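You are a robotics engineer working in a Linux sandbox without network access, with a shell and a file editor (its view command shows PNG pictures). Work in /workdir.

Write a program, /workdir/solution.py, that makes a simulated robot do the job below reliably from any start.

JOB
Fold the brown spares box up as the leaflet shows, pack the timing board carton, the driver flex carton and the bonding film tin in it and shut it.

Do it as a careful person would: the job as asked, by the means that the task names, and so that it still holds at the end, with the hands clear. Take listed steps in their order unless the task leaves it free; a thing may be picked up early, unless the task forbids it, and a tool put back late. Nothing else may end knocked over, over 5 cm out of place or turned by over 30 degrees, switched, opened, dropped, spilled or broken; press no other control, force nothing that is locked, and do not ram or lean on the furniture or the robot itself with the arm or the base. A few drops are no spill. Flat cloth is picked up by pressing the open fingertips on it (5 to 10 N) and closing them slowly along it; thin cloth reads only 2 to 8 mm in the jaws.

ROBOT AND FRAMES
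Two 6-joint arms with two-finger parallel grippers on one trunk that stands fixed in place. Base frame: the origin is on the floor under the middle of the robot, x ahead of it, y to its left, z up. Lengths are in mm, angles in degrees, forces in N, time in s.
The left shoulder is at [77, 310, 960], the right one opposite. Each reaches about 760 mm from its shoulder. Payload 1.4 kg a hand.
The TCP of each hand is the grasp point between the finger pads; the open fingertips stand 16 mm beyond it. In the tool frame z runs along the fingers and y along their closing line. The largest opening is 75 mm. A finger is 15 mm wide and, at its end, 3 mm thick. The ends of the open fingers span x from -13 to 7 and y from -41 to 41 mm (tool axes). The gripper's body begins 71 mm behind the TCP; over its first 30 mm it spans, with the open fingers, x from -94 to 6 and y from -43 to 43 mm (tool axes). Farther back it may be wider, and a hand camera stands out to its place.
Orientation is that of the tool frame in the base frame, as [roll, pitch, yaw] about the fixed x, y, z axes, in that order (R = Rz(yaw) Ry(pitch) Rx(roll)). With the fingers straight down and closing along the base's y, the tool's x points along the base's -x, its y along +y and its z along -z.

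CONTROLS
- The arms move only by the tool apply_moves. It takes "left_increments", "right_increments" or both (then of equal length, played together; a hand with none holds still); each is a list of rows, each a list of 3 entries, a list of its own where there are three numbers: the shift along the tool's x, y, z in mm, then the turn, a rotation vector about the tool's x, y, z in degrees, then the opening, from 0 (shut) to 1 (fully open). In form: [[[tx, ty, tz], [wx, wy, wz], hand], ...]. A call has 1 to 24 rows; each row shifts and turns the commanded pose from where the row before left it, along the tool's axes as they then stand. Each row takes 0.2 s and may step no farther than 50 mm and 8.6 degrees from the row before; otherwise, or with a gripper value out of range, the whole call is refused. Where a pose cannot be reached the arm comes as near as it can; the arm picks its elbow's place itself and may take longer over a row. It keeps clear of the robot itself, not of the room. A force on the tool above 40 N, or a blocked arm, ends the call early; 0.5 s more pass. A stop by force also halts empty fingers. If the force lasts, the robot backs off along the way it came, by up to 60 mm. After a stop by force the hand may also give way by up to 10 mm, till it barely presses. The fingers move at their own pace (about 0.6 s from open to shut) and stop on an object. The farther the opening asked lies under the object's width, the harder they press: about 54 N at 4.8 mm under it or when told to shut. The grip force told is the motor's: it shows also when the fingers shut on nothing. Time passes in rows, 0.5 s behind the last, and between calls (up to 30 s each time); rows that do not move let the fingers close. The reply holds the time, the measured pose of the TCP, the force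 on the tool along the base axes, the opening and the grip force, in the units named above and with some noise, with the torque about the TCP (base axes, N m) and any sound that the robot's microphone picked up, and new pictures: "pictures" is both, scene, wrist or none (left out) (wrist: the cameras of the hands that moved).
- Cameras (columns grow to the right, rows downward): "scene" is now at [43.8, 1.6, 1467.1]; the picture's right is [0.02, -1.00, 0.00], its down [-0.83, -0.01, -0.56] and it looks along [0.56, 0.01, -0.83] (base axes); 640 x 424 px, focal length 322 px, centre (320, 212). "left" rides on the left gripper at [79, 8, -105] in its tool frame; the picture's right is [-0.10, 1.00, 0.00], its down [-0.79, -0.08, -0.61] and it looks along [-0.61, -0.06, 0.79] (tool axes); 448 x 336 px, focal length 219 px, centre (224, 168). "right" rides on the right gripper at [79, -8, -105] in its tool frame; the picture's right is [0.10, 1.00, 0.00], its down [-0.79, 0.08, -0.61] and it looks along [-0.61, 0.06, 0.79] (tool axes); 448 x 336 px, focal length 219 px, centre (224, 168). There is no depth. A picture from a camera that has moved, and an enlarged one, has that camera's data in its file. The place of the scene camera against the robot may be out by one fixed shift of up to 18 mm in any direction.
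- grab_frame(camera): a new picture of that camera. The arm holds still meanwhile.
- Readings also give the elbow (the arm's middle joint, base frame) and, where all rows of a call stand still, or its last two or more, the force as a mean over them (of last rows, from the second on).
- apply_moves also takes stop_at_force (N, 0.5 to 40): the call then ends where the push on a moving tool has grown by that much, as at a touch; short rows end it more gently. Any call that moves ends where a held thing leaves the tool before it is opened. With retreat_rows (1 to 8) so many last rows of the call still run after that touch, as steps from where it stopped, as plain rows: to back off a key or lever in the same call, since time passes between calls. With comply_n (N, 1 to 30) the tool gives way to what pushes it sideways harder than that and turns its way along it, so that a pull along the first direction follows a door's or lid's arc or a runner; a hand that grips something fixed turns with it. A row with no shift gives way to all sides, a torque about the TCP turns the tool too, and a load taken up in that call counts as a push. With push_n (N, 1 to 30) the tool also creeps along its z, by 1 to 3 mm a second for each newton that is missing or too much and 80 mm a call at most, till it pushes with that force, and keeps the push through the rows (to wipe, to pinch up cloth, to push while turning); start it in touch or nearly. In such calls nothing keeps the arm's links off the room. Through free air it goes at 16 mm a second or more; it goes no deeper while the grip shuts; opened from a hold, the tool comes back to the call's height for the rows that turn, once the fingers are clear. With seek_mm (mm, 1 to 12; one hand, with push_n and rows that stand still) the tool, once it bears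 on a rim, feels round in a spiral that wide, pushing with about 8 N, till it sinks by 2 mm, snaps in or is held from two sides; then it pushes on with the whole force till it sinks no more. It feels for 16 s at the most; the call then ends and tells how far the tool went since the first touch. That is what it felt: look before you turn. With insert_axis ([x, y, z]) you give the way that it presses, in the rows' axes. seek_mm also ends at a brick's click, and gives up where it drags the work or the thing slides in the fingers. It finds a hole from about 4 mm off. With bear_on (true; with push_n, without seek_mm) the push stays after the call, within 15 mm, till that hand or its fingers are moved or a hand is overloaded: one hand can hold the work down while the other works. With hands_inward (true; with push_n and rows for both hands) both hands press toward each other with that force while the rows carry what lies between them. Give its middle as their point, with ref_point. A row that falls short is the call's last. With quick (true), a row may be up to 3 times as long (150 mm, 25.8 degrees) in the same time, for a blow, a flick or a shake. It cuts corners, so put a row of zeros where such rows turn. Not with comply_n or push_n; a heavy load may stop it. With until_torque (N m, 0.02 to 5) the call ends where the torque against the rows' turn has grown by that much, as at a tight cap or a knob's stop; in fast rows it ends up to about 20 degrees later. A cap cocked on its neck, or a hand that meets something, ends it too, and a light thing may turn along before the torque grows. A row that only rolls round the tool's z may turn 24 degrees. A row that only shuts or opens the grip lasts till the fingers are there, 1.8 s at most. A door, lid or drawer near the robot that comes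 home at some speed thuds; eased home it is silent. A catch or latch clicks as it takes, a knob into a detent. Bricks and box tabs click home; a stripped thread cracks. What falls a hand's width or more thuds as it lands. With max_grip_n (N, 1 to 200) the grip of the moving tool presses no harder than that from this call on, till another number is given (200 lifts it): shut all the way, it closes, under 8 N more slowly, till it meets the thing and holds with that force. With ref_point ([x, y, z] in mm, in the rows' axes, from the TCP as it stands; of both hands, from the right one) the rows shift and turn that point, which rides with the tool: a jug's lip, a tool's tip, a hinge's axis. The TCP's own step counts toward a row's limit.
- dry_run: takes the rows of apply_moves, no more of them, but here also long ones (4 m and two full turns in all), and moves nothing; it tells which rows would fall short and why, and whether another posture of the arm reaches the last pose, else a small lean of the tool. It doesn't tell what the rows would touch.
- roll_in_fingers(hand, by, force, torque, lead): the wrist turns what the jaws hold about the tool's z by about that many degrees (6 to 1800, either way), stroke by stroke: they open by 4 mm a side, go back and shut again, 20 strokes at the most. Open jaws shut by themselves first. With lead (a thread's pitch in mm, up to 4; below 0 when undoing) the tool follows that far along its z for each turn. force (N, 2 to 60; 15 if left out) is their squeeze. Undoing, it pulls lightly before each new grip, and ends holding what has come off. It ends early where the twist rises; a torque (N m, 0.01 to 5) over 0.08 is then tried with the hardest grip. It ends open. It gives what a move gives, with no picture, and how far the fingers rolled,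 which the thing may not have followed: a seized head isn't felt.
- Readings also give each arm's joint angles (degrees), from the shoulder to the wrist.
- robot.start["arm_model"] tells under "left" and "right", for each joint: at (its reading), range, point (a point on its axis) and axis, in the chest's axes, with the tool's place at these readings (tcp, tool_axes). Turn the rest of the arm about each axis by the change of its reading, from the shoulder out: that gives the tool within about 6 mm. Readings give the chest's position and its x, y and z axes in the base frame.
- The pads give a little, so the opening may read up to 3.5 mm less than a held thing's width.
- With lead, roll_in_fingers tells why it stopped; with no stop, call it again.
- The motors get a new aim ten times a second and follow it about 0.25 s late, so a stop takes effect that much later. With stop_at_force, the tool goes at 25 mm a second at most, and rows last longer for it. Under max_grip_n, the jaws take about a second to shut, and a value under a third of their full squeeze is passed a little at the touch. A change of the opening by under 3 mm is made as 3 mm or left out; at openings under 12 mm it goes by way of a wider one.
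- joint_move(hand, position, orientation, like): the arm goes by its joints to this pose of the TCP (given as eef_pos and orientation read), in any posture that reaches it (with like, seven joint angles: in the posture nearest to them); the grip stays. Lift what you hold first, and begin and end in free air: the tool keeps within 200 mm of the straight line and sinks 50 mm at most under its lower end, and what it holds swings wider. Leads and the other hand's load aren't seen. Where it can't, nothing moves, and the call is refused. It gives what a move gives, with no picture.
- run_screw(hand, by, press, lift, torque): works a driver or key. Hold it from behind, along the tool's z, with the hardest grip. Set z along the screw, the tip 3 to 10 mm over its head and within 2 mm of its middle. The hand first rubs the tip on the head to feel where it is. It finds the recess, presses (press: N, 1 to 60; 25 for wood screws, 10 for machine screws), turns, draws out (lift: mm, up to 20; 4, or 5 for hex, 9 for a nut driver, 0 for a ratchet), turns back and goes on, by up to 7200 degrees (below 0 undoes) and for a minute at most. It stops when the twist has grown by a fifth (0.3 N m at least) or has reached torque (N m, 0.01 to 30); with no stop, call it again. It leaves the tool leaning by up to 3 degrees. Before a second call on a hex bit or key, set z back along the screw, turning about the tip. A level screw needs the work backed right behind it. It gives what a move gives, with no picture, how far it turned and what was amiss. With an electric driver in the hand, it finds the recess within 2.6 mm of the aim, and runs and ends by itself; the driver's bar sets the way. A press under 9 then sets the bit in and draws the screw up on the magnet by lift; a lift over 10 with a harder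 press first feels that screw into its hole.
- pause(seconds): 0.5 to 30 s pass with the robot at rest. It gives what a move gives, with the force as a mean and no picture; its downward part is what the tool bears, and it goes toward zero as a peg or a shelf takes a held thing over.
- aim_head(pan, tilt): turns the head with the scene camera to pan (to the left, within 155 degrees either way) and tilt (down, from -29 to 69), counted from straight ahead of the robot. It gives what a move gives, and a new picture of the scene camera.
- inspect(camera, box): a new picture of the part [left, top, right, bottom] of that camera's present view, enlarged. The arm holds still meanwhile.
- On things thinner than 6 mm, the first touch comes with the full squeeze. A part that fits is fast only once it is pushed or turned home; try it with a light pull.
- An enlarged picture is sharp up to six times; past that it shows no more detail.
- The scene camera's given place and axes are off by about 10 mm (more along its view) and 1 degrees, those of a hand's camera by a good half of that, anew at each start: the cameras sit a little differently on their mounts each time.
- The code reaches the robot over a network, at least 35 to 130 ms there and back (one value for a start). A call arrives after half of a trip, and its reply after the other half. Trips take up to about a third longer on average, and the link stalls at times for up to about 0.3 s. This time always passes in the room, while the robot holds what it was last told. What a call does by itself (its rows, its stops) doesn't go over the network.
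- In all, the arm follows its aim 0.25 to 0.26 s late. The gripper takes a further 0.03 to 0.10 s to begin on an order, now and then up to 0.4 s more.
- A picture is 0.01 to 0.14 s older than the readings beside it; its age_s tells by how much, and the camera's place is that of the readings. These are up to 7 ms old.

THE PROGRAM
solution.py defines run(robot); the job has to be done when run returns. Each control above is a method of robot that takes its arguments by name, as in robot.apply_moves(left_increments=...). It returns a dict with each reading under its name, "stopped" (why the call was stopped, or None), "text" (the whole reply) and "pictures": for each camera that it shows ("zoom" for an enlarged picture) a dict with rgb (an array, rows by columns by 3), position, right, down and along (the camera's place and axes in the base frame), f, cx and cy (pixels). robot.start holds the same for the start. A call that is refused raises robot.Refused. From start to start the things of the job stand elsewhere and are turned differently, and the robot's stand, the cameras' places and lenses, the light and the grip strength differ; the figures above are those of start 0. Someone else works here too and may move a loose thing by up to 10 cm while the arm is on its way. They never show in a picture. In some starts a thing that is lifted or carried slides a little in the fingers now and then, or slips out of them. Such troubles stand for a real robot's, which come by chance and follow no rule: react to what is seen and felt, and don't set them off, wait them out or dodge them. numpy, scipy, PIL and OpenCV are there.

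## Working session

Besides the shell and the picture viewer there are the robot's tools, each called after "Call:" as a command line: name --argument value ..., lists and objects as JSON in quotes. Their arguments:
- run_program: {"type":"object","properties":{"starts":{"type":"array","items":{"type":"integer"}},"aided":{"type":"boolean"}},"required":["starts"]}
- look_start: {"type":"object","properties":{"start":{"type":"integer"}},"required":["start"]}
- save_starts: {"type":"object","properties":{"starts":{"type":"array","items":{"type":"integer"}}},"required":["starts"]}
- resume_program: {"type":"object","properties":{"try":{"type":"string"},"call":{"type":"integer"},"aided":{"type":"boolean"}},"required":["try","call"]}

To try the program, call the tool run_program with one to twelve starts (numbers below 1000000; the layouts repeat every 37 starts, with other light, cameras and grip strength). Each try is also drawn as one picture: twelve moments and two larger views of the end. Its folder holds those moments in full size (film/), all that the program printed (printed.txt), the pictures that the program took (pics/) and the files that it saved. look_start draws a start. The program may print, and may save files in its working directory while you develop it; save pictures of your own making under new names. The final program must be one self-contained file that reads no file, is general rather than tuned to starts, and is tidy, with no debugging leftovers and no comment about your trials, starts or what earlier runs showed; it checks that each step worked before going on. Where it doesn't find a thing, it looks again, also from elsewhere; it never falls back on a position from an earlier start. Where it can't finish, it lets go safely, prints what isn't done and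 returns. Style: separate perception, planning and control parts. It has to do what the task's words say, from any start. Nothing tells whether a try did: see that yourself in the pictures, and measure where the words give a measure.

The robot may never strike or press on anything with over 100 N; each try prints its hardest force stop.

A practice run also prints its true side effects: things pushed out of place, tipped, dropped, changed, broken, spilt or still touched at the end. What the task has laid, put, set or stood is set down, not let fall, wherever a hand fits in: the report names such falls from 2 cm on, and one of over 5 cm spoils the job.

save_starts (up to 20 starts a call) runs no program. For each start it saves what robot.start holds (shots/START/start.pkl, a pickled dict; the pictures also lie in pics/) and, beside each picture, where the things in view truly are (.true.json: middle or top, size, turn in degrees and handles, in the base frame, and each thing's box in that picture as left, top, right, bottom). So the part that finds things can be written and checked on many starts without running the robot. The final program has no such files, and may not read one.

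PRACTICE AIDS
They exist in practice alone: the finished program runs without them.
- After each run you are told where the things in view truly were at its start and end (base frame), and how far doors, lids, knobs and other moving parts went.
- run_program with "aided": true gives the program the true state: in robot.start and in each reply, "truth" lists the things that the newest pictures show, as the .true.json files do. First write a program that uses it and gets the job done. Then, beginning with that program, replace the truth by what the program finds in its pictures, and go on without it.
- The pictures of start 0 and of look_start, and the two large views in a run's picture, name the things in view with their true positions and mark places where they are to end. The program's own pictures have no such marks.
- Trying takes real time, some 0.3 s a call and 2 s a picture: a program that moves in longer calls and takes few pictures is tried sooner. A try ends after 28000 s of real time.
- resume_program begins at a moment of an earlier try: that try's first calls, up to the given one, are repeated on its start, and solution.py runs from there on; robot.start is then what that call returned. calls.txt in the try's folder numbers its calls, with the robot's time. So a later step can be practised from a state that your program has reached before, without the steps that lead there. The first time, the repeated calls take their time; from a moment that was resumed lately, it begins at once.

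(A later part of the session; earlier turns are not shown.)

```bash
cd /workdir && cat src2/ctl.py src2/bench.py
```

```text
from see import *

# =============================================================================
# Control
# =============================================================================

HANDS = {LEFT: 'left', RIGHT: 'right'}
JOINTS = [0, 1, 3, 4, 5, 6]                                 # the readings that belong to driven joints
LAG = np.array([0.22, 0.95, 0.45, 0.5, 0.57, 0.42])          # how far friction holds each joint back
STIFFNESS = np.radians([80, 80, 80, 10, 10, 10]) * 1000     # of the motors, N mm per degree
FLEX = np.array([0.06, 0.05, 0.1, 0.4, 0.4, 0.4]) / 1000    # beyond the motors, degrees per N mm
PLAY = np.array([0.15, 0.0, 0.0, 0.05, 0.05, 0.05])         # of the gears, to either side
TIP = np.array([0.5, 0.0, 16.0])                            # between the ends of the fingers, in the tool frame
FULL_OPENING = 75.0
FINGER = np.vstack([cuboid((-5.5, 6.5), (0, 3), (16,)), cuboid((-80, 6.5), (0, 26), (-71,))])
PALM = np.vstack([cuboid((-94, 6), (-45, 45), (-71, -101)), cuboid((-84, -4), (-40, 40), (-190,))])
CAMERA_ARM = cuboid((0, 95), (-24, 24), (-90, -125))
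NO_PUSH = np.zeros(3)
TRUNK_CORNER = np.array([159.0, 859.0])                     # x and z of the upper front edge of the robot's stand
# The balls that the robot keeps off its stand: their centres in the tool frame, their radii, and which finger they ride on.
BALL_CENTRES = np.array([[81, 0, -127]] + 2 * [[-71, 0, -80], [-19, 0, -45], [-2, 0, 0]], float)
BALL_RADII = np.array([30] + 2 * [48, 40, 24])
BALL_FINGERS = np.array([0, 1, 1, 1, -1, -1, -1])


def joint_angles(reply, hand):
    return np.array(reply[hand + '_joint angles'])[JOINTS]


def told_pose(reply, hand):
    rotation = Rotation.from_euler('xyz', reply[hand + '_orientation'], degrees=True).as_matrix()
    return frame(rotation, reply[hand + '_eef_pos'])


class Chain:
    """The kinematics of an arm as its controller has them."""

    def __init__(self, start, hand):
        model = start['arm_model'][hand]
        chest = Z * round(start['chest position'][2])
        self.zero = np.array(model['at'])[JOINTS]
        self.low, self.high = np.array(model['range'])[JOINTS].T
        self.points = np.array(model['point'])[JOINTS] + chest
        self.axes = np.array(model['axis'])[JOINTS]
        self.tool = frame(orthonormal(*model['tool_axes']), model['tcp'] + chest)

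    def links(self, angles):
        """The tool's pose, and a point and the axis of each joint."""
        pose, points, axes = np.eye(4), [], []
        for point, axis, angle in zip(self.points, self.axes, angles - self.zero):
            points.append(apply(pose, point))
            axes.append(pose[:3, :3] @ axis)
            pose = pose @ turn_about(point, axis, angle)
        return pose @ self.tool, np.array(points), np.array(axes)

    def pose(self, angles):
        return self.links(angles)[0]

    def solve(self, target, angles):
        """The joint angles near the given ones that reach the target, or None."""
        scale = np.array([1, 1, 1, 3, 3, 3.0])
        for _ in range(60):
            pose, points, axes = self.links(angles)
            error = np.r_[target[:3, 3] - pose[:3, 3], rotvec(target[:3, :3] @ pose[:3, :3].T)] * scale
            if np.abs(error).max() < 0.02:
                return angles
            slopes = np.vstack([np.radians(np.cross(axes, pose[:3, 3] - points).T), axes.T]) * scale[:, None]
            change = np.linalg.solve(slopes.T @ slopes + 0.01 * np.eye(6), slopes.T @ error)
            angles = np.clip(angles + change * min(1, 20 / np.abs(change).max()), self.low, self.high)
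        return None

    def trunk_margin(self, angles, opening):
        centres = apply(self.pose(angles), BALL_CENTRES + np.outer(BALL_FINGERS, Y * opening / 2))
        return (np.linalg.norm(np.maximum(centres[:, ::2] - TRUNK_CORNER, 0), axis=1) - BALL_RADII).min()

    def torques(self, angles, point, force):
        """The joint torques with which this point of the tool pushes with this force."""
        pose, points, axes = self.links(angles)
        return np.cross(axes, apply(pose, point) - points) @ force

    def weight_torques(self, angles):
        """The joint torques that carry the arm's own weight."""
        pose, points, axes = self.links(angles)
        middles = (points[1:4] + points[2:5]) / 2
        centres = [*middles, apply(pose, [-44, 0, -150]), apply(pose, [-35, 0, -90])]
        torques = np.zeros(6)
        for link, (centre, weight) in enumerate(zip(centres, (13.7, 9.8, 4.4, 3.9, 6.9)), 2):
            torques[:link] += weight * np.cross(axes[:link], centre - points[:link])[:, 2]
        return torques


class Step:
    """What an arm is to do at one moment. What is left out stays as it was."""

    def __init__(self, pose=None, opening=None, push=None, point=None, angles=None):
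        self.pose = pose            # of the tool
        self.opening = opening      # of the fingers
        self.push = push            # the force with which the tool is to push
        self.point = point          # the point of the tool that pushes
        self.angles = angles        # of the joints, worked out from the pose

    def towards(self, other, part, angles):
        """The step that lies this part of the way to another one."""
        def blend(mine, its):
            return mine if its is None else mine + (np.asarray(its, float) - mine) * part
        return Step(None, blend(self.opening, other.opening), blend(self.push, other.push),
                    blend(self.point, other.point), angles)


class Arm:
    """One soft arm: where it truly is, and the command that brings it to a pose with a push."""

    def __init__(self, start, hand):
        self.hand = hand
        self.chain = Chain(start, hand)
        self.camera = inverse(told_pose(start, hand)) @ View(start['pictures'][hand]).pose
        self.offsets = np.zeros(6)          # true joint angles less their readings
        self.mount = np.eye(4)              # true place of the arm's foot against its told one
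        self.lens = np.eye(4)               # true place of the hand camera against its told one
        self.read(start)
        self.goal = Step(opening=self.width, point=TIP)
        self.forget_command()

    def read(self, reply):
        """Takes the joint angles from the told pose, which is given more finely than they are."""
        coarse = joint_angles(reply, self.hand)
        fine = self.chain.solve(told_pose(reply, self.hand), coarse)
        self.width = reply[self.hand + '_grip_width']
        self.reading = coarse if fine is None or np.abs(fine - coarse).max() > 0.3 else fine

    def forget_command(self):
        """Takes the present readings as the command, as the robot does after a stop."""
        self.command = self.reading.copy()
        self.lead = np.zeros(6)             # against the friction
        self.trim = np.zeros(6)             # against the error that was left
        self.goal.push = NO_PUSH
        self.goal.angles = self.angles

    def slack(self, angles, strain):
        """How far the links lie beyond the readings when the command leads these by the strain."""
        friction = np.clip(strain, -LAG, LAG)
        torques = self.chain.weight_torques(angles) + STIFFNESS * (strain - friction)
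        return self.offsets - FLEX * torques - PLAY * friction / LAG

    @property
    def angles(self):
        return self.reading + self.slack(self.reading, self.command - self.reading)

    @property
    def pose(self):
        return self.pose_at(self.angles)

    @property
    def aim(self):
        return self.pose_at(self.goal.angles)

    @property
    def miss(self):
        """How far the pushing point is from its goal."""
        return apply(self.pose, self.goal.point) - apply(self.aim, self.goal.point)

    def pose_at(self, angles):
        return self.mount @ self.chain.pose(angles)

    def fingers(self):
        """The corners of each finger."""
        return [apply(self.pose, (FINGER + Y * self.width / 2) * [1, way, 1]) for way in (1, -1)]

    def solids(self):
        """The corners of convex solids that enclose the arm and the hand."""
        joints = apply(self.mount, self.chain.links(self.angles)[1])[:, None] + cuboid(*[(-45, 45)] * 3)
        links = [np.vstack(pair) for pair in zip(joints[1:], joints[2:])]
        return links + [apply(self.pose, PALM), apply(self.pose, CAMERA_ARM)] + self.fingers()

    def solve(self, pose, near, opening=0.0):
        angles = self.chain.solve(inverse(self.mount) @ pose, near)
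        return angles if angles is not None and self.chain.trunk_margin(angles, opening) > 0 else None

    def line(self, steps, stride=20.0, turn=5.0, rise=4.0, last=None, least=1):
        """A path along straight lines through the steps, by at most this stride, turn and rise of force a row."""
        path = [last or self.goal]
        for step in steps:
            first = path[-1]
            start = self.pose_at(first.angles)
            end = start if step.pose is None else step.pose
            count = max(least, steps_between(start, end, stride, turn))
            if step.push is not None:
                count = max(count, int(np.ceil(length(step.push - first.push) / rise)))
            for k in range(1, count + 1):
                row = first.towards(step, k / count, None)
                row.angles = self.solve(between(start, end, k / count), path[-1].angles, row.opening)
                if row.angles is None:
                    raise Trouble(f'the {self.hand} hand cannot reach {end[:3, 3].round()}')
                path.append(row)
        return path[1:]

    def command_for(self, step):
        """The command for the next step: it leads by the friction and by the push."""
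        change = step.angles - self.goal.angles
        self.lead = np.clip(self.lead + 6 * change, -LAG, LAG)
        self.trim *= 0.97 ** np.abs(change).max()
        self.goal = step
        strain = self.lead + self.trim + self.chain.torques(step.angles, step.point, step.push) / STIFFNESS
        command = step.angles - self.slack(step.angles, strain) + strain
        return np.clip(command, self.chain.low + 0.1, self.chain.high - 0.1)

    def correct(self):
        """Changes lead and trim so that the joints make up what they still lack."""
        lack = self.goal.angles - self.angles
        pose, points, axes = self.chain.links(self.angles)
        levers = np.linalg.norm(np.cross(axes, apply(pose, self.goal.point) - points), axis=1)
        lacking = np.abs(np.radians(lack)) * levers > 0.5
        sliding = np.sign(lack) * self.lead > 0.5 * LAG
        self.trim += np.where(lacking & sliding, 0.8 * lack, 0)
        self.trim[lacking & ~sliding] = 0
        self.lead = np.where(lacking & ~sliding, np.sign(lack) * LAG * 0.7, self.lead)

    def rows_needed(self, command):
        return steps_between(self.chain.pose(self.command), self.chain.pose(command), 44, 7.6)

    def rows(self, command, count):
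        """That many rows of apply_moves, which lead to the command."""
        poses = [self.chain.pose(self.command + (command - self.command) * k / count) for k in range(count + 1)]
        self.command = command
        twists = [twist_of(inverse(first) @ last) for first, last in zip(poses, poses[1:])]
        opening = float(np.clip(self.goal.opening / FULL_OPENING, 0, 1))
        return [[twist[:3].tolist(), twist[3:].tolist(), opening] for twist in twists]

    def calibrate(self, sightings):
        """Fits the arm's errors to sightings (reading, command, true pose of the camera, its covariance)."""
        spread = np.r_[[3.0] * 6, 6, 6, 6, 0.7, 0.7, 0.7, 15, 15, 15, 1, 1, 2]
        self.offsets = np.zeros(6)
        angles = [reading + self.slack(reading, command - reading) for reading, command, *_ in sightings]
        noise = np.diag([0.3, 0.3, 0.3, 0.1, 0.1, 0.1]) ** 2
        whiteners = [np.linalg.inv(np.linalg.cholesky(covariance + noise)) for *_, covariance in sightings]

        def mount(errors):
            return shift(self.chain.points[0]) @ nudge(errors[12:]) @ shift(-self.chain.points[0])

        def misses(errors):
            foot, lens = mount(errors), self.camera @ nudge(errors[6:12])
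            twists = [whitener @ twist_of(inverse(seen) @ foot @ self.chain.pose(q + errors[:6]) @ lens)
                      for q, whitener, (_, _, seen, _) in zip(angles, whiteners, sightings)]
            return np.r_[np.ravel(twists), errors / spread]

        errors = least_squares(misses, np.zeros(18), x_scale=spread, max_nfev=6).x
        fit = least_squares(misses, errors, x_scale=spread, loss='soft_l1', f_scale=2, max_nfev=10)
        self.offsets, self.lens, self.mount = fit.x[:6], nudge(fit.x[6:12]), mount(fit.x)
        self.goal.angles = self.angles
        return float(np.median(np.abs(fit.fun[:-18])))


class Rig:
    """Both arms and the cameras."""

    def __init__(self, robot):
        self.robot = robot
        self.arms = {side: Arm(robot.start, hand) for side, hand in HANDS.items()}
        self.casts = {camera: colour_cast(picture) for camera, picture in robot.start['pictures'].items()}
        self.head = None                    # the latest wide view of the scene camera
        self.head_error = np.eye(4)         # true pose of that camera against its told one
        self.clock = robot.start['clock']
        self.clicks = 0

    def note(self, reply):
        self.clock = reply['clock']
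        self.clicks += (reply.get('heard') or '').count('click')
        for arm in self.arms.values():
            arm.read(reply)
        return reply

    def synchronise(self, side):
        """Makes the robot's command and the one kept here the same, by a move to a stated pose."""
        arm = self.arms[side]
        pose = arm.chain.pose(arm.command)
        orientation = Rotation.from_matrix(pose[:3, :3]).as_euler('xyz', degrees=True)
        try:
            self.note(self.robot.joint_move(hand=arm.hand, position=pose[:3, 3].tolist(), orientation=orientation.tolist(),
                                            like=np.insert(arm.command, 2, 0).tolist()))
        except self.robot.Refused:
            arm.forget_command()

    def play(self, paths, **options):
        """Runs the arms together along their paths, given by side."""
        rows = {self.arms[side]: [] for side in paths}
        for k in range(max(map(len, paths.values()))):
            commands = {arm: arm.command_for(path[min(k, len(path) - 1)]) for arm, path in zip(rows, paths.values())}
            count = max(arm.rows_needed(command) for arm, command in commands.items())
            for arm, command in commands.items():
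                rows[arm] += arm.rows(command, count)
        for first in range(0, max(map(len, rows.values())), 24):
            increments = {arm.hand + '_increments': each[first:first + 24] for arm, each in rows.items()}
            try:
                reply = self.note(self.robot.apply_moves(**increments, **options))
                hitch = reply['stopped'] or ('out of reach' if 'out of reach' in reply['text'] else None)
            except self.robot.Refused as refusal:
                hitch = str(refusal)
            if hitch:
                for side in paths:
                    self.arms[side].forget_command()
                    self.synchronise(side)
                raise Trouble(f'a move was cut short ({hitch})')

    def move(self, side, *steps, stride=20.0, turn=5.0, **options):
        self.play({side: self.arms[side].line(steps, stride, turn)}, **options)

    def move_both(self, steps, stride=20.0, turn=5.0):
        """Moves the hands through their steps, given by side, so that they reach each step together."""
        paths = {side: [self.arms[side].goal] for side in steps}
        for together in zip(*steps.values()):
            count = max(len(self.arms[side].line([step], stride, turn, last=paths[side][-1]))
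                        for side, step in zip(steps, together))
            for side, step in zip(steps, together):
                paths[side] += self.arms[side].line([step], last=paths[side][-1], least=count)
        self.play({side: path[1:] for side, path in paths.items()})

    def settle(self, *sides, within=1.2):
        """Corrects the commands till the hands, in free air, are at their goals."""
        for _ in range(4):
            astray = [side for side in sides if length(self.arms[side].miss) > within]
            if not astray:
                return
            for side in astray:
                self.arms[side].correct()
            self.play({side: [self.arms[side].goal] for side in astray})

    def grip(self, side, force, thickness, what):
        """Shuts the fingers with this force and checks that something of this thickness is between them."""
        self.move(side, Step(opening=0), max_grip_n=force)
        if abs(self.arms[side].width - thickness) > 4:
            self.move(side, Step(), Step())
        self.check_grip(side, thickness, what)

    def check_grip(self, side, thickness, what):
        if not max(1.0, thickness - 6) < self.arms[side].width < thickness + 6:
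            raise Trouble(f'the {HANDS[side]} hand does not hold {what}')

    def wait(self, seconds):
        self.note(self.robot.pause(seconds=seconds))

    def turn_head(self, pan, tilt):
        self.note(self.robot.aim_head(pan=pan, tilt=tilt))

    def picture(self, camera):
        return View(self.robot.grab_frame(camera=camera)['pictures'][camera], self.casts[camera])

    def hand_view(self, side):
        """A picture of this hand's camera, with the camera's true pose."""
        arm = self.arms[side]
        view = self.picture(arm.hand)
        view.pose = arm.pose @ arm.camera @ arm.lens
        view.hide(arm.fingers(), 12)
        return view

    def from_head(self, view, pose):
        view.pose = pose
        view.hide([solid for arm in self.arms.values() for solid in arm.solids()], round(view.focal / 120))
        return view

    def scene_view(self):
        view = self.picture('scene')
        self.head = self.from_head(view, self.head_error @ view.pose)
        return self.head

    def close_view(self, points, margin):
        """An enlarged picture of the scene camera that shows these points with a margin in mm."""
        pixels = self.head.project(points[:, None] + cuboid((-margin, margin), (-margin, margin), (0,))).reshape(-1, 2)
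        size = np.array(self.head.rgb.shape[1::-1], float)
        half = size / 2 * min(1.0, (np.ptp(pixels, axis=0) / size).max())
        middle = np.clip((pixels.min(0) + pixels.max(0)) / 2, half, size - half)
        box = [int(round(edge)) for edge in (*(middle - half), *(middle + half))]
        picture = self.robot.inspect(camera='scene', box=box)['pictures']['zoom']
        return self.from_head(View(picture, self.casts['scene']), self.head.pose)

    def shift_world(self, correction):
        """Moves the frame in which all places are given."""
        self.head_error = correction @ self.head_error
        self.head.pose = correction @ self.head.pose
        for arm in self.arms.values():
            arm.mount = correction @ arm.mount
from ctl import *

# =============================================================================
# What is known of the things on the table
# =============================================================================

BENCH_HEIGHT = 740.0    # a first guess; the blank's size in the pictures corrects it


class Bench:
    def __init__(self, rig):
        self.rig = rig
        self.box = level(400, 0, BENCH_HEIGHT, 0)
        self.folds = dict(FLAT)
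        self.items = {}             # the pose of each item when it was last seen
        self.room = None
        self.last_card = None       # where the card's colour was when the box was last found

    @property
    def table(self):
        return self.box[2, 3]

    def obstacles(self, but=None):
        """Points on the edges of the box and of the items."""
        return np.vstack([panel_edges(self.box, self.folds)]
                         + [apply(pose, item.points) for item, pose in self.items.items() if item is not but])

    def find_blank(self):
        """Finds the flat blank and, from it, the table's plane. Turns the head if need be."""
        for pan in (None, 0, 25, -25):
            if pan is not None:
                self.rig.turn_head(pan, 58)
            self.rig.head_error = np.eye(4)
            view = self.rig.scene_view()
            seen = search_box(view, self.box, FLAT, range(0, 360, 3))
            for each in (view, self.rig.close_view(apply(seen, RIM), 30)):
                camera, _, fitting = locate_camera(each, seen, (8, 5, 3, 2, 2))
                seen = each.pose @ inverse(camera) @ seen
            if fitting > 0.4 * len(RIM):
                self.box = level(*seen[:3, 3], yaw_of(seen))
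                self.rig.head_error = self.box @ inverse(seen)
                return
        raise Trouble('the flat box is nowhere to be seen')

    def take_bearings(self):
        """Ties the frame to the arms' true feet, and finds the free part of the table."""
        feet = [apply(arm.mount, arm.chain.points[0]) - arm.chain.points[0] for arm in self.rig.arms.values()]
        correction = shift(-np.mean(feet, axis=0))
        self.rig.shift_world(correction)
        self.box = correction @ self.box
        self.room = Room(self.rig.head, self.table)

    def find_box(self, *free, turn=60):
        """Finds the box, turned by this much at most, and measures the free creases."""
        view = self.rig.scene_view()
        box, folds = self.box, self.folds
        for _ in range(2 if free else 1):
            folds = search_folds(view, box, folds, free)
            box = search_box(view, box, folds, range(-turn, turn + 1, 3))
        close = self.rig.close_view(np.vstack(panel_corners(box, folds)), 35)
        box, folds, share = locate_box(close, box, folds, free)
        if share < 0.45:
            raise Trouble('the box does not look as it should')
        self.box, self.folds, self.last_card = box, folds, view.card

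    def box_has_moved(self):
        """Whether card shows, near the box, where there was none."""
        view = self.rig.scene_view()
        near = ndimage.distance_transform_edt(view.silhouette(self.box, self.folds) == 0)
        new = ndimage.distance_transform_edt(self.last_card == 0) > 2.5
        return (view.card * (new & (near > 2.5) & (near < 40))).sum() > 60

    def resting_place(self, place):
        """The place, at the height of the table or of the box's floor, whichever lies there."""
        inside = (np.abs(apply(inverse(self.box), place)[:2]) < PANELS['base'].outline.max(0)).all()
        return np.r_[place[:2], self.table + CARD * inside]

    def find_item(self, item):
        """Finds the item with the scene camera, among the places that have its colour."""
        for place in item_candidates(self.rig.head, item, self.table):
            near = self.resting_place(place)
            if self.spot_item(self.rig.close_view(near[None], 85), item, near):
                return True
        return False

    def spot_item(self, view, item, near):
        pose = locate_item(view, item, near)
        if pose is not None:
            self.items[item] = pose
        return pose is not None

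    def is_packed(self, item):
        """Whether the item, when last seen, lay in its place in the box."""
        offsets = [apart(self.items[item], berth) for berth in item.berths(self.box)]
        return any(distance < 10 and (item.round or turn < 12) for distance, turn in offsets)
```

```bash
cd /workdir && cat src2/plan.py
```

```text
from bench import *

# =============================================================================
# Planning: ways through free air
# =============================================================================

HAND_CORNERS = np.array([[x, y, z] for x, z, half in ((6, 16, 41), (-94, -71, 43), (92, -105, 21))
                         for y in (-half, half)])


def upright(heading):
    """The tool pointing straight down, with its x axis (the camera's side) along this level heading."""
    return np.column_stack([heading, np.cross(-Z, heading), -Z])


def leaning(heading, lean):
    """The tool with its camera towards this heading and its top leaning that way too."""
    return rot(np.cross(Z, heading), lean) @ upright(heading)


def tool_at(rotation, place, point=TIP):
    """The pose of the tool that is turned so and has this point of it at this place."""
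    return frame(rotation, place - rotation @ point)


def raised(pose, height):
    return shift(Z * height) @ pose


def drawn_back(pose, distance):
    return pose @ shift(-Z * distance)


def parking_pose(side, table):
    return frame(upright(-X), [260, -side * 440, table + 220])


def lookout_poses(side, table):
    """Poses from which a hand's camera sees its half of the table."""
    return [frame(upright(-X), [x, -side * y, table + 230]) for x, y in ((420, 380), (420, 160), (300, 250))]


def headroom(pose, obstacles):
    """How far the pose has to be raised for the hand to pass over the table and over what stands near it."""
    corners = apply(pose, HAND_CORNERS)
    near = np.linalg.norm(obstacles[:, None, :2] - corners[:, :2], axis=2).min(1) < 75
    floor = obstacles[near, 2].max(initial=obstacles[:, 2].min() + 46) + 20
    return max(0.0, floor - corners[:, 2].min())


def posture_above(arm, pose, height, near):
    """The joint angles for the pose, raised by as much of this height as the arm can reach."""
    for part, seed in product((1, 0.8, 0.6, 0.4, 0), (near, arm.chain.zero)):
        angles = arm.solve(raised(pose, part * height), seed)
        if angles is not None:
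            return angles
    raise Trouble(f'the {arm.hand} hand cannot reach {pose[:3, 3].round()}')


def transit(arm, step, obstacles):
    """A path that rises over the obstacles, swings to above the step's pose and comes straight down to it."""
    first, last = (posture_above(arm, pose, headroom(pose, obstacles), arm.goal.angles) for pose in (arm.aim, step.pose))
    path = arm.line([Step(arm.pose_at(first), push=NO_PUSH)], stride=25)
    swing = np.linspace(first, last, int(np.abs(last - first).max() / 6) + 2)
    heights = ndimage.maximum_filter1d([headroom(arm.pose_at(angles), obstacles) for angles in swing], 3)
    for angles, height in zip(swing[1:], heights[1:]):
        path.append(path[-1].towards(step, 1, posture_above(arm, arm.pose_at(angles), height, angles)))
    return path + arm.line([step], stride=25, last=path[-1])


def margins(arm, poses, opening=0.0):
    """How far the joints have stayed from their limits, and the arm from being stretched, up to each of these poses."""
    found, angles = np.full(len(poses), -np.inf), arm.chain.zero
    for k, pose in enumerate(poses):
        angles = arm.solve(pose, angles, opening)
        if angles is None:
            break
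        found[k] = min((angles - arm.chain.low).min(), (arm.chain.high - angles).min(), angles[2] - 30)
    return np.minimum.accumulate(found)


def ease(arm, poses, opening=0.0):
    return margins(arm, poses, opening)[-1]


def survey_poses(arm, side, box, count=12):
    """Varied poses from which the hand's camera sees the flat blank, ordered so that the ways are short."""
    chance = np.random.default_rng(0)
    farthest = apply(box, RIM)[:, 0].max() - 60
    postures = []
    for _ in range(800):
        rotation = (rot(Z, side * chance.uniform(-60, 100)) @ rot(X, chance.uniform(-35, 35))
                    @ rot(Y, chance.uniform(-25, 30)) @ upright(-X))
        spot = apply(box, [chance.uniform(-70, 70), chance.uniform(-80, 60), 0])
        pose = tool_at(rotation, spot - rotation @ [-0.4, 0, 0.92] * chance.uniform(180, 250), arm.camera[:3, 3])
        corners = apply(pose, HAND_CORNERS)
        if corners[:, 2].min() > box[2, 3] + 75 and 190 < corners[:, 0].min() and corners[:, 0].max() < farthest:
            if ease(arm, [pose], FULL_OPENING) > 6:
                postures.append(arm.solve(pose, arm.chain.zero))
        if len(postures) == 5 * count:
            break
    if len(postures) < count:
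        raise Trouble(f'the blank lies out of reach of the {arm.hand} hand')
    postures = np.array(postures)
    scaled = postures / postures.std(0)
    chosen = [0]
    while len(chosen) < count:
        chosen.append(np.linalg.norm(scaled[:, None] - scaled[chosen], axis=2).min(1).argmax())
    ordered = [arm.goal.angles]
    while chosen:
        nearest = min(chosen, key=lambda k: np.abs(postures[k] - ordered[-1]).max())
        chosen.remove(nearest)
        ordered.append(postures[nearest])
    return [arm.pose_at(angles) for angles in ordered[1:]]


# =============================================================================
# Planning: where the box stands for each part of the job, and its ways there
# =============================================================================

STATIONS = {'sides': (370, 0, -90), 'front': (420, -20, -55), 'lid': (478, -105, 22), 'shut': (420, -60, 0)}
DRAG_SPOTS = [(68, -149), (110, -98), (110, 92), (105, 168), (105, 208), (54, 264)]    # near corners of panels


def kept_from_leaflet(box, folds, room):
    return shift(X * min(0.0, room.short_of_leaflet(np.vstack(panel_corners(box, folds))).min() - 15)) @ box


def station(name, folds, room, table):
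    """The box's pose in which the arms best reach what they have to, as far as the table allows."""
    x, y, yaw = STATIONS[name]
    if name == 'front':
        x = max(x, room.edge + 150)
    return kept_from_leaflet(level(x, y, table, yaw), folds, room)


def sliding_way(box, goal, folds, room):
    """The poses through which the box slides to the goal."""
    return [box] + [kept_from_leaflet(between(box, goal, part), folds, room) for part in np.linspace(0, 1, 9)[1:]]


def stroke_way(box, goal, room, share=1.0):
    """The poses of the flat blank in one stroke towards the goal."""
    middle = apply(box, BLANK_MIDDLE)
    offset = apply(goal, BLANK_MIDDLE) - middle
    offset *= 120 / max(length(offset), 120)
    turn = np.clip(wrap(yaw_of(goal) - yaw_of(box)), -50, 50)
    poses = [shift(offset * part) @ turn_about(middle, Z, turn * part) @ box for part in np.linspace(0, share, 7)]
    return [box] + [kept_from_leaflet(pose, FLAT, room) for pose in poses[1:]]


def drag_stroke(arms, boxes, room):
    """For each hand, the fingertip's poses that slide the blank through the box poses; None if there are none."""
    tracks = [np.array([apply(box, [side * x, y, CARD]) for box in boxes]) for x, y in DRAG_SPOTS for side in SIDES]
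    choices = {LEFT: [], RIGHT: []}
    for (side, arm), track in product(arms.items(), tracks):
        if track[:, 0].min() > max(room.edge + 20, 260) and (side * track[:, 1]).max() < 40:
            towards_foot = (arm.chain.points[0] - track.mean(0)) * [1, 1, 0]
            poses = [tool_at(leaning(towards_foot / length(towards_foot), 20), place) for place in track]
            margin = ease(arm, poses)
            if margin > 3 and room.short_of_leaflet(track).min() > 80:
                choices[side].append((min(margin, 15), track, poses))
    best, stroke = 0, None
    for (left_margin, left_track, left_poses), (right_margin, right_track, right_poses) in product(*choices.values()):
        gap = (left_track - right_track)[:, 1].min()
        score = min(gap, 220) + 3 * min(left_margin, right_margin)
        if gap > 140 and score > best:
            best, stroke = score, {LEFT: left_poses, RIGHT: right_poses}
    return stroke


class Footprint:
    """The part of the table that the box sweeps over in the course of the job."""

    CELL = 4.0
    ORIGIN = np.array([0.0, -700.0])

    def __init__(self, box, folds, room):
        table, boxes = box[2, 3], [box]
        sides, front = (station(name, FLAT, room, table) for name in ('sides', 'front'))
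        lid, shut = (station(name, TRAY, room, table) for name in ('lid', 'shut'))
        if folds['side', LEFT] < 45:
            for _ in range(5):
                boxes += stroke_way(boxes[-1], sides, room)
        if folds['front'] < 80:
            boxes += sliding_way(boxes[-1], front, FLAT, room)
        sweep = [(each, folds) for each in boxes]
        for first, last in ((boxes[-1], lid), (lid, front), (front, shut)):
            sweep += [(each, TRAY) for each in sliding_way(first, last, TRAY, room)]
        shapes = [(corners[:, :2] - self.ORIGIN) / self.CELL for each in sweep for corners in panel_corners(*each)]
        self.distances = ndimage.distance_transform_edt(filled((350, 250), shapes) == 0) * self.CELL

    def distance(self, points):
        return sample(self.distances, (points[..., :2] - self.ORIGIN) / self.CELL, 0.0)


# =============================================================================
# Planning: the fingers on the box
# =============================================================================

OUTER, INNER = 1, -1


def crease_frame(name, along=0.0):
    """A frame on the table under this place of a panel's crease: x towards the panel's free edge, z up."""
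    panel = PANELS[name]
    outward = np.cross(Z, panel.axis)
    return frame(np.column_stack([outward, -panel.axis, Z]), panel.crease * [1, 1, 0] + along * np.abs(panel.axis))


class Jaws:
    """Steps for jaws that close across a crease. Places and pushes are given along the crease frame's x and z."""

    def __init__(self, crease, facing, lean=0):
        self.crease, self.facing, self.lean = crease, facing, lean
        self.outward = crease[:3, 0]

    def fingertip(self, finger, width):
        return TIP + finger * self.facing * Y * width / 2 + X * 6 * np.sign(self.lean)

    def step(self, finger, x, z, tilt, width, push=(0, 0), opening=None):
        """This finger's tip at a place, with the top of the tool tilted inward."""
        point = self.fingertip(finger, width)
        rotation = rot(Y, -tilt) @ leaning(self.facing * Y, self.lean)
        return Step(self.crease @ tool_at(rotation, np.array([x, 0, z]), point), width if opening is None else opening,
                    self.crease[:3, :3] @ [push[0], 0, push[1]], point)

    def fingers(self):
        """The makers of steps for the outer finger, for the middle between the fingers and for the inner finger."""
        return [partial(self.step, finger) for finger in (OUTER, 0, INNER)]

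    def place(self, pose):
        """Where the middle between the fingertips is when the tool has this pose."""
        return apply(inverse(self.crease) @ pose, self.fingertip(0, 0))[::2]


def fingertip_on(box, side, x, y, z, lean):
    """The shut fingers of this side's hand on a place of its half of the box, their top leaning outward."""
    return box @ tool_at(rot(Y, side * lean) @ upright(-Y), np.array([side * x, y, z]))


def side_wall_grip(side):
    return tool_at(upright(-Y), np.array([side * 86.5, 10, CARD + 8]))


def front_wall_grip(x):
    return tool_at(upright(-X), np.array([x, -65.6, 9]))


def box_under(pose, grip, table):
    """The level pose of the box that a hand in this pose holds with this grip."""
    yaw = yaw_of(pose @ inverse(grip))
    return level(*(pose[:3, 3] - rot(Z, yaw) @ grip[:3, 3])[:2], table, yaw)


def tipped(box, angle):
    """The box tipped forward over the foot of its front wall."""
    return box @ turn_about(np.array([0, -70.35, 0]), X, angle)


def pinch(panel, tip, along, camera, lean, opening, push):
    """The jaws on both faces of a panel. The tip's place and the ways of fingers and camera are those on the flat blank."""
    rotation = np.column_stack([camera, np.cross(along, camera), along]) @ rot(Y, -lean)
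    return Step(panel @ tool_at(rotation, np.array(tip) + Z * CARD / 2), opening, panel[:3, 2] * push, TIP)


def ear_pinch(box, ear, angle, opening=0, back=0, push=0, radius=36, offset=0):
    name, side = ear
    end = 1 if name == 'back ear' else -1
    panel = box @ panel_poses({**FLAT, ('side', side): 93, ear: angle})[ear]
    tip = [side * (110.7 + back), end * (65.8 + radius), offset]
    return pinch(panel, tip, -side * X, -end * Y, 15, opening, push)


def ear_range(arm, box, ear):
    """The least and the greatest angle to which the hand can turn an ear."""
    def farthest(angles, margin):
        reached = (margins(arm, [ear_pinch(box, ear, angle).pose for angle in angles], 46) > margin).sum()
        return angles[max(reached, 1) - 1]
    return farthest(range(80, -11, -5), 5), farthest(range(80, 161, 5), 2)


def wing_pinch(box, side, slope, angle, opening=0, back=0):
    panel = box @ panel_poses({**FLAT, 'back': slope, ('wing', side): angle})['wing', side]
    return pinch(panel, [side * 108, 210 + back, 0], -Y, -side * X, -5, opening, 0)


def flap_pinch(box, slope, angle, opening=0, back=0):
    panel = box @ panel_poses({**FLAT, 'back': slope, 'flap': angle})['flap']
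    return pinch(panel, [-20, 258.8 + back, 0], -Y, -X, 15, opening, 0)


def lid_pinch(box, slope, bend=0, opening=0, back=0, push=0):
    """The jaws on the lid from beyond its flap. They push as if at the top of the back wall, to spare the lid's crease."""
    poses = panel_poses({**FLAT, 'back': slope, 'lid': bend})
    wall = box @ poses['back']
    pose = pinch(box @ poses['lid'], [-20, 219.8 + back, 0], -Y, -X, 15, opening, 0).pose
    return Step(pose, opening, wall[:3, 2] * push, apply(inverse(pose) @ wall, [0, 113.8, CARD / 2]))


def counter_hold(box, grip, slope, lift):
    """The hand on the front wall, holding the box down against this lift on the lid."""
    inset = lift * (70 + 138 * cos(slope)) / 4 / max(lift, 5)
    return Step(box @ grip, push=-Z * 4 * min(lift, 5), point=apply(inverse(grip), grip[:3, 3] + [0, inset, -16]))


def lid_spot(slope, bend):
    """The place on the outside of the lid at which a finger pushes it, along x and z of the back crease's frame."""
    face = CARD / 2 * direction(slope + bend - 90)
    return [0, CARD / 2] + 44.8 * direction(slope) + 55 * direction(slope + bend) + face


def lid_push(jaws, slope, bend, rake, push=0, offset=(0, 0), opening=0):
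    """A finger on the outside of the lid, with the tool raked by this much from the level."""
    return jaws.step(INNER, *lid_spot(slope, bend) + offset, rake - 90, opening, push * direction(slope + bend + 90))


def lid_straddle(jaws, bend, on_lid, on_wall):
    """One finger behind the upright back wall and the other on the lid, pushing with these forces."""
    span = lid_spot(90, bend) - [CARD / 2, 37]
    rake = np.degrees(np.arctan2(-span[0], span[1]))
    step = jaws.step(INNER, *lid_spot(90, bend), rake - 90, length(span), on_lid * direction(180 + bend) - [on_wall, 0])
    step.point = jaws.fingertip((on_wall - on_lid) / (on_wall + on_lid) if on_wall else INNER, length(span))
    return step


# =============================================================================
# Planning: picking and placing the items
# =============================================================================

class Grasp:
    """A way for a hand to hold an item."""

    PLAY = 14.0     # of the open jaws round the item

    def __init__(self, side, item, yaw, lean):
        self.side, self.item, self.lean = side, item, lean
        self.pose = tool_at(leaning(rot(Z, yaw) @ X, lean), Z * (4 + 6 * sin(lean)))
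        self.width = item.size[0 if yaw % 180 == 90 else 1]

    def step(self, place, height=0.0, opening=0.0, push=0.0):
        return Step(raised(place, height) @ self.pose, opening, -Z * push, TIP)

    def clearance(self, place, obstacles):
        """How far the open hand, round the item in this place, stays from the obstacles."""
        x, y, z = apply(inverse(place @ self.pose), obstacles).T
        depth, y = TIP[2] - z, np.abs(y)
        face = (self.width + self.PLAY) / 2 + np.interp(depth, (0, 28, 80), (2.5, 5.5, 24))
        finger = np.max([-depth, x - 6.5, 0.77 * (-5.5 - 0.84 * depth - x), y - face], axis=0)
        palm = np.max([87 - depth, x - 6.5, -94 - x, y - 45], axis=0)
        camera = np.max([105 - depth, x - 95, -x, y - 24], axis=0)
        return np.min([finger, palm, camera])


def carrying_way(item, first, last, box, obstacles):
    """The poses of an item on a way as low as may be, from above one place to above another, round the box's lid."""
    start, end = (apply(inverse(box), pose[:3, 3]) for pose in (first, last))
    places = [first, last]
    if abs(end[0]) < 86 and abs(start[0]) > 170 and start[1] > end[1]:
        places.insert(1, shift(box[:3, 0] * (np.sign(start[0]) * 170 - end[0])) @ last)
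    way = [first] + [between(one, other, part) for one, other in zip(places, places[1:])
                     for part in np.linspace(0, 1, steps_between(one, other, 12, 5) + 1)[1:]]
    tops = [obstacles[np.linalg.norm(obstacles[:, :2] - pose[:2, 3], axis=1) < item.radius + 15, 2]
            .max(initial=box[2, 3] + 10) for pose in way]
    return [raised(pose, top + 10 - pose[2, 3]) for pose, top in zip(way, ndimage.maximum_filter1d(tops, 5))]


def choose_grasp(arms, item, place, targets, box, obstacles):
    """The grasp with which a hand best takes the item from its place to one of the targets, and that target."""
    options = []
    for side, yaw, lean in product(SIDES, range(0, 360, item.symmetry), (0, 15)):
        grasp = Grasp(side, item, yaw, lean)
        at_place = grasp.clearance(place, obstacles)
        for rank, target in enumerate(targets):
            clearance = min(at_place, grasp.clearance(target, obstacles))
            distance = length((place[:3, 3] - arms[side].chain.points[0])[:2])
            if clearance > 0:
                options.append((min(clearance, 9) - apart(place, target)[1] / 60 - lean / 15 - distance / 100 - rank / 99,
                                grasp, target))
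    for _, grasp, target in sorted(options, key=lambda option: -option[0]):
        arm = arms[grasp.side]
        if all(ease(arm, [pose @ grasp.pose], FULL_OPENING) > 5 for pose in (place, target)):
            way = [raised(place, 50), *carrying_way(item, place, target, box, obstacles)[::2], target]
            if ease(arm, [pose @ grasp.pose for pose in way], FULL_OPENING) > 3:
                return grasp, target
    raise Trouble(f'there is no way to take the {item.name} where it has to go')


def free_places(item, place, others, footprint, room):
    """Poses for the item on the table, out of the box's way and clear of the other items; the nearest first."""
    spots = cuboid(np.arange(300, 540, 20), np.arange(-420, 421, 20), (place[2, 3],))
    free = ((footprint.distance(spots) > item.radius + 45) & (spots[:, 0] > room.edge + item.radius + 35)
            & (room.short_of_leaflet(spots) > 130))
    for other, pose in others.items():
        free &= np.linalg.norm(spots - pose[:3, 3], axis=1) > item.radius + other.radius + 35
    nearest = sorted(spots[free], key=lambda spot: length(spot - place[:3, 3]))[:8]
    return [frame(place[:3, :3], spot) for spot in nearest]
```

```bash
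cd /workdir && sed -n 1,360p src2/job.py
```

```text
from plan import *

# =============================================================================
# The job: moves that all its steps share
# =============================================================================

FRONT_WALL = 8.7    # its thickness once it is rolled


class Hands:
    def __init__(self, robot):
        self.rig = Rig(robot)
        self.arms = self.rig.arms
        self.bench = Bench(self.rig)
        self.holder = None      # the side whose hand holds a wall of the box
        self.grip = None        # that hand's pose in the box's frame

    def go(self, steps):
        """Takes hands through free air to their steps, given by side."""
        obstacles = self.bench.obstacles()
        self.rig.play({side: transit(self.arms[side], step, obstacles) for side, step in steps.items()})

    def approach(self, steps):
        """As go, towards the box while it lies loose."""
        self.go(steps)
        if self.bench.box_has_moved():
            raise Trouble('the box has been moved')

    def is_parked(self, side):
        return length((self.arms[side].aim - parking_pose(side, self.bench.table))[:3, 3]) < 40

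    def park(self, *sides):
        steps = {side: Step(parking_pose(side, self.bench.table), point=TIP) for side in sides if not self.is_parked(side)}
        if steps:
            self.go(steps)

    def look(self, *free):
        """Clears the view, finds the box and measures these creases."""
        self.park(*SIDES)
        try:
            self.bench.find_box(*free)
        except Trouble:
            self.bench.find_box(*free, turn=180)

    def press_on(self, side, pose, push):
        self.rig.move(side, Step(drawn_back(pose, 6), 0, point=TIP), stride=15)
        self.rig.move(side, Step(raised(pose, -3)), Step(pose, push=push), stride=4)

    def let_up(self, side, pose, distance=70):
        self.rig.move(side, Step(push=-8 * Z), Step(raised(pose, -2), push=NO_PUSH), Step(raised(pose, 4)),
                      Step(drawn_back(pose, distance)), stride=25)

    def take_wall(self, side, grip, thickness, force):
        pose = self.bench.box @ grip
        self.approach({side: Step(raised(pose, 57), thickness + 30, point=TIP)})
        self.rig.move(side, Step(raised(pose, 42), thickness + 20))
        self.rig.settle(side, within=2.5)
        self.rig.move(side, Step(pose), stride=15)
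        self.rig.grip(side, force, thickness, 'the wall')
        self.holder, self.grip = side, grip

    def leave_wall(self):
        side, self.holder = self.holder, None
        pose = self.bench.box @ self.grip
        self.rig.move(side, Step(pose, push=NO_PUSH, point=TIP), Step(opening=self.arms[side].width + 18), Step(), Step(),
                      Step(raised(pose, 58)))

    def follow_holder(self):
        self.bench.box = box_under(self.arms[self.holder].pose, self.grip, self.bench.table)

    def station(self, name):
        return station(name, self.bench.folds, self.bench.room, self.bench.table)

    def is_at(self, name, distance=8, turn=3):
        return np.all(np.less(apart(self.bench.box, self.station(name)), (distance, turn)))

    def carry(self, name, *free):
        """Slides the box by the wall that is held to a station, and sees how it then lies in the hand."""
        bench, side = self.bench, self.holder
        way = sliding_way(bench.box, self.station(name), bench.folds, bench.room)
        self.rig.move(side, *[Step(raised(box, 2) @ self.grip, push=NO_PUSH) for box in way], stride=14)
        self.rig.settle(side)
        self.follow_holder()
        bench.find_box(*free)
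        distance, turn = apart(bench.box, box_under(self.arms[side].pose, self.grip, bench.table))
        if distance > 10 or turn > 4:
            self.holder = None
            raise Trouble('the box has slid in the fingers')
        self.grip = inverse(bench.box) @ box_under(self.arms[side].aim, self.grip, bench.table) @ self.grip

    def back_off(self):
        """Stops pushing, sets the box level, lets go and draws back."""
        for side in sorted(SIDES, key=lambda side: side == self.holder):
            arm = self.arms[side]
            with suppress(Trouble):
                if side == self.holder:
                    self.follow_holder()
                    self.leave_wall()
                elif not self.is_parked(side):
                    self.rig.move(side, Step(push=NO_PUSH), Step(opening=min(arm.width + 14, FULL_OPENING)), Step(), Step())
                    self.rig.move(side, Step(drawn_back(arm.aim, 60)), stride=15)


# =============================================================================
# The job: getting ready
# =============================================================================

def find_blank(hands):
    hands.go({side: Step(parking_pose(side, hands.bench.table)) for side in SIDES})
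    for side in SIDES:
        hands.rig.synchronise(side)
    hands.bench.find_blank()
    hands.look()


def calibrate(hands, side):
    """Learns an arm's errors from pictures of the flat blank that its hand takes in varied postures."""
    arm, box, sightings = hands.arms[side], hands.bench.box, []
    for pose in survey_poses(arm, side, box):
        hands.go({side: Step(pose, FULL_OPENING)})
        camera, covariance, fitting = locate_camera(hands.rig.hand_view(side), box)
        if fitting > 90:
            sightings.append((arm.reading, arm.command, camera, covariance))
            if len(sightings) in (1, 3):
                arm.calibrate(sightings)
    hands.look()
    if len(sightings) < 7 or np.any(np.greater(apart(box, hands.bench.box), (2, 0.7))):
        raise Trouble('the blank was not seen often enough in one place')
    if arm.calibrate(sightings) > 1.5:
        raise Trouble('the pictures of the blank do not agree')


def draw_into_place(hands):
    """Slides the flat blank, stroke by stroke, to where its sides are folded."""
    bench = hands.bench
    for _ in range(9):
        if hands.is_at('sides', 10, 4):
            return
        make_way(hands)
        ways = [stroke_way(bench.box, hands.station('sides'), bench.room, share) for share in (1, 0.6, 0.3)]
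        strokes = ((way, drag_stroke(hands.arms, way, bench.room)) for way in ways)
        way, stroke = next((each for each in strokes if each[1]), (None, None))
        if stroke is None:
            raise Trouble('the blank lies out of reach')
        drag(hands, stroke)
        bench.box = way[-1]
        hands.look()
    raise Trouble('the blank does not follow the fingers')


def drag(hands, stroke):
    hands.approach({side: Step(raised(poses[0], 25), 0, point=TIP) for side, poses in stroke.items()})
    steps = {}
    for side, poses in stroke.items():
        steps[side] = [Step(raised(poses[0], 5)), Step(poses[0], push=-7 * Z)]
        for first, last in zip(poses, poses[1:]):
            way = last[:3, 3] - first[:3, 3]
            steps[side].append(Step(last, push=7 * (0.45 * way / max(length(way), 1.0) - Z)))
        steps[side] += [Step(push=-2 * Z), Step(raised(poses[-1], 20), push=NO_PUSH)]
    hands.rig.move_both(steps, stride=12)


# =============================================================================
# The job: folding the tray
# =============================================================================

def fold_side(hands, side):
    """Folds a side over while the other hand holds the base down."""
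    rig, bench, name = hands.rig, hands.bench, ('side', side)
    if bench.folds[name] > 52:
        return
    jaws = Jaws(bench.box @ crease_frame(name), -side)
    outer, _, inner = jaws.fingers()
    hold = fingertip_on(bench.box, -side, 45, 0, CARD, 30)
    flat = bench.folds[name] < 15
    hands.approach({side: inner(-24, 20, -4, 75) if flat else outer(62, 12, -30, 60),
                    -side: Step(shift(55 * Z - 70 * jaws.outward) @ hold, 0)})
    if flat:
        prise_side(hands, side, jaws)
    rig.move_both({side: [outer(55, 4, -30, 42)], -side: [Step(raised(hold, 12))]})
    hands.press_on(-side, hold, 3 * jaws.outward - 20 * Z)
    rig.move(side, outer(53, -1, -30, 42), outer(42, -1, -30, 42, (-6, 0)), stride=5)
    rig.move(side, outer(36, 8, -30, 42, (-6, 1)), outer(23, 20, -8, 42, (-6, 0)), stride=5)
    rig.move(side, outer(0, 25, 3, 42, (-5, 0)), outer(-22, 20, -3, 42, (-7, -3)), stride=8)
    rig.move(side, outer(12, 30, -5, 42), outer(30, 60, -10, 42), stride=10)
    hands.let_up(-side, hold)
    bench.folds[name] = 68
    hands.look(name)
    if bench.folds[name] <= 52:
        raise Trouble('the side has not stayed up')


def prise_side(hands, side, jaws):
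    """Lifts a side's edge off the table: one finger presses the base, the other bites on the edge, the hand rocks."""
    rig = hands.rig
    outer, _, inner = jaws.fingers()
    rig.move(side, inner(-24, 9, -4, 75))
    rig.settle(side, within=2)
    rig.move(side, inner(-24, 0, -4, 75), inner(-24, CARD, -4, 75, (0, -14)), stride=4)
    rig.move(side, inner(-24, CARD, -4, 69, (0, -14), 55), max_grip_n=6)
    width = hands.arms[side].width
    rig.move(side, inner(-24, CARD, -3, width, (-3, -21), width - 18), max_grip_n=14)
    rig.move(side, inner(-24, CARD, 24, width - 6, (-3, -21), width - 18), turn=6)
    rig.move(side, inner(-24, CARD, 22, 75, (0, -12)), inner(-24, CARD + 6, 10, 75), outer(57, 8, -30, 60), turn=6)


def set_sides(hands):
    """Bends both sides far over and holds them there, so that they spring back no farther than upright."""
    rig, bench = hands.rig, hands.bench
    names = [('side', side) for side in SIDES]
    jaws = {side: Jaws(bench.box @ crease_frame(('side', side)), -side) for side in SIDES}

    def step(side, x, z, push=(0, 0)):
        return jaws[side].step(0, x, z, -15, 0, push)

    def heights():
        return np.array([jaws[side].place(hands.arms[side].pose)[1] for side in SIDES])

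    hands.approach({side: step(side, 42, 60) for side in SIDES})
    rig.move_both({side: [step(side, 38, 32)] for side in SIDES})
    rig.settle(*SIDES, within=2)
    rig.move_both({side: [step(side, 22, 32, (-1, 0)), step(side, 4, 33, (-4, 0)), step(side, -20, 27, (-7, -3))]
                   for side in SIDES}, stride=8)
    first, forces, end = heights(), np.full(2, 13.0), rig.clock + 18
    while rig.clock < end:
        rig.move_both({side: [step(side, -22, 24, (-6, -force)), Step(), Step(), Step()] for side, force in zip(SIDES, forces)})
        sunk = first - heights()
        forces = np.clip(forces + 1.5 * (sunk < 3.5) - 4 * (sunk > 4.2), 4, 20)
    rig.move_both({side: [step(side, -18, 27, (-4, -2)), step(side, 14, 34), step(side, 26, 65)] for side in SIDES}, stride=10)
    bench.folds.update(with_walls(88, -13, -13))
    hands.look(*names)
    if min(bench.folds[name] for name in names) < 78:
        raise Trouble('the sides do not stand upright')


def fold_ears(hands, side):
    """Folds both ears of a side in, while the other hand holds the lid down."""
    bench = hands.bench
    if not hands.is_at('sides', 12, 4):
        make_way(hands)
        hands.take_wall(LEFT, side_wall_grip(LEFT), CARD, 25)
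        hands.carry('sides')
        hands.leave_wall()
    hold = fingertip_on(bench.box, -side, 72, 150, CARD, 30)
    hands.approach({-side: Step(drawn_back(hold, 65), 0)})
    hands.press_on(-side, hold, -12 * Z)
    for ear in (('back ear', side), ('front ear', side)):
        if bench.folds[ear] < 80:
            fold_ear(hands, side, ear)
    hands.let_up(-side, hold)
    hands.look()


def fold_ear(hands, side, ear):
    rig, folds = hands.rig, hands.bench.folds
    at = partial(ear_pinch, hands.bench.box, ear)
    least, most = ear_range(hands.arms[side], hands.bench.box, ear)
    first = max(least, folds[ear])
    offset = -35 * np.tan(np.radians(first - folds[ear]))
    hands.go({side: at(first, 46, back=35, radius=30, offset=offset)})
    rig.move(side, at(first, 46, radius=30, offset=offset), stride=10)
    rig.move(side, at(first, 24, radius=33), at(first, 12), stride=8, max_grip_n=25)
    rig.grip(side, 25, CARD, 'the ear')
    folds[ear] = max(first, 20)
    rig.move(side, *[at(angle, push=1) for angle in np.linspace(first, most, 22)[1:]], turn=7.5)
    folds[ear] = 60
    rig.check_grip(side, CARD, 'the ear')
    rig.wait(12)
    rig.move(side, *[at(angle) for angle in np.linspace(most, 87, 11)[1:]], turn=7.5)
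    rig.move(side, at(87, 18), Step(), at(87, 18, back=45), stride=12)
    folds[ear] = TRAY[ear]


def fold_front(hands):
    """Raises the front wall, rolls its inner half over the ears and presses the tabs into their slots."""
    bench = hands.bench
    if bench.folds['front'] > 80:
        return
    make_way(hands)
    hands.take_wall(LEFT, side_wall_grip(LEFT), CARD, 25)
    hands.carry('front')
    if bench.folds['top'] + bench.folds['inner'] < 65:
        raise_front(hands)
        roll_front(hands)
    else:
        catch_front(hands)
    bench.folds.update(front=50, top=45, inner=45)
    if latch_front(hands):
        bench.folds.update(front=90, top=90, inner=90)
        hands.look()
    else:
        raise Trouble('the tabs have not clicked home')


def front_jaws(hands):
    return Jaws(hands.bench.box @ crease_frame('front', 20), -1, -15)


def raise_front(hands):
    """The left hand lifts the box a little, so that the right fingers get under the front wall and push it upright."""
    rig, box, grip, jaws = hands.rig, hands.bench.box, hands.grip, front_jaws(hands)
    middle, out = jaws.fingers()[1], jaws.outward
    hands.go({RIGHT: middle(115, 40, -22, 0)})
    if hands.bench.folds['front'] < 20:
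        lifted = box @ turn_about(279 * Y, X, -4.5) @ turn_about(-86.5 * X, Y, -6) @ raised(grip, -8)
        rig.move_both({LEFT: [Step(lifted)], RIGHT: [middle(111, 2, -22, 0)]}, stride=10)
        rig.settle(RIGHT, within=2)
        rig.move_both({LEFT: [Step(push=out), Step(push=5 * out)],
                       RIGHT: [middle(87, 2, -22, 0, (-1, 0)), middle(86, 2, -22, 0, (-6, 0))]}, stride=8)
    rig.move_both({LEFT: [Step(box @ raised(grip, -6), push=5 * out - 4 * Z), Step(box @ raised(grip, -8), push=4 * out - 20 * Z)],
                   RIGHT: [middle(86, 5, -22, 0, (-6, 3)), middle(85, 10, -22, 0, (-6, 4))]}, stride=5)
    rig.move(RIGHT, middle(71, 36, -22, 0, (-5, 2)), stride=6)
    rig.move(RIGHT, middle(50, 64, -12, 0, (-3, 0)), middle(13, 78, -8, 0, (-3, 0)), stride=8)
    hands.follow_holder()


def roll_front(hands):
    """One finger pushes the wall's upper half over, till the open jaws straddle the wall."""
    rig, inner = hands.rig, front_jaws(hands).fingers()[2]
    rig.move(RIGHT, *[inner(10 - width / 5, 73, width / 20 - 8, width, (-3, 0)) for width in np.linspace(0, 54, 9)[1:]], stride=8)
    rig.move(RIGHT, inner(-8, 75, -3, 54, (-7, 0)), stride=8)
    for step in (inner(-20, 69, 0, 54, (-7, -5)), inner(-31, 55, -5, 54, (-5, -9)), inner(-33, 49, -15, 54, (-4, -9))):
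        rig.move(RIGHT, step, stride=6)


def catch_front(hands):
    """Straddles a front wall that has been rolled before and has sprung open."""
    rig, jaws = hands.rig, front_jaws(hands)
    outer = jaws.fingers()[0]
    hands.go({RIGHT: outer(58, 33, -35, 75)})
    rig.move(LEFT, Step(hands.bench.box @ raised(hands.grip, -8), push=4 * jaws.outward - 20 * Z))
    rig.move(RIGHT, outer(25, 33, -35, 75, (-4, 0)), outer(2, 33, -35, 75, (-6, 0)), stride=8)
    hands.follow_holder()
    outer = front_jaws(hands).fingers()[0]
    rig.move(RIGHT, *[outer(2, 34, -35, width, (-6, 0)) for width in (65, 55, 45)])


def latch_front(hands):
    """Squeezes the rolled wall and presses on its top; tells whether its tabs were heard to click."""
    rig, arm, jaws = hands.rig, hands.arms[RIGHT], front_jaws(hands)
    _, middle, inner = jaws.fingers()
    rig.move(RIGHT, inner(-33, 49, -15, 40, (-3, -9), 26), Step(), max_grip_n=4)
    rig.move(RIGHT, inner(-32, 44, -15, 38, (-3, -12), 20), stride=3)
    rig.move(RIGHT, inner(-24, 32, -8, 28, (-2, -6), 10), stride=4)
    clicks = rig.clicks
    for _ in range(3):
        squeeze_front(hands, middle)
        if hands.holder:
            hands.leave_wall()
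        x = jaws.place(arm.pose)[0]
        top = fingertip_on(hands.bench.box, LEFT, 62, -69 - x, CARD + 46, 22)
        rig.move(LEFT, Step(drawn_back(top, 25), 0), stride=15)
        rig.move(LEFT, Step(drawn_back(top, 8)))
        rig.settle(LEFT)
        rig.move(LEFT, Step(raised(top, -2)), Step(push=13 * (top[:3, 2] - Z)), Step(), stride=3)
        rig.move(RIGHT, middle(x, 15, 0, 0), middle(x, 15, 0, 30), Step(), Step())
        hands.let_up(LEFT, top, 12)
        if rig.clicks > clicks:
            break
    rig.move_both({LEFT: [Step(drawn_back(top, 70))], RIGHT: [middle(x, 70, 0, 30)]})
```

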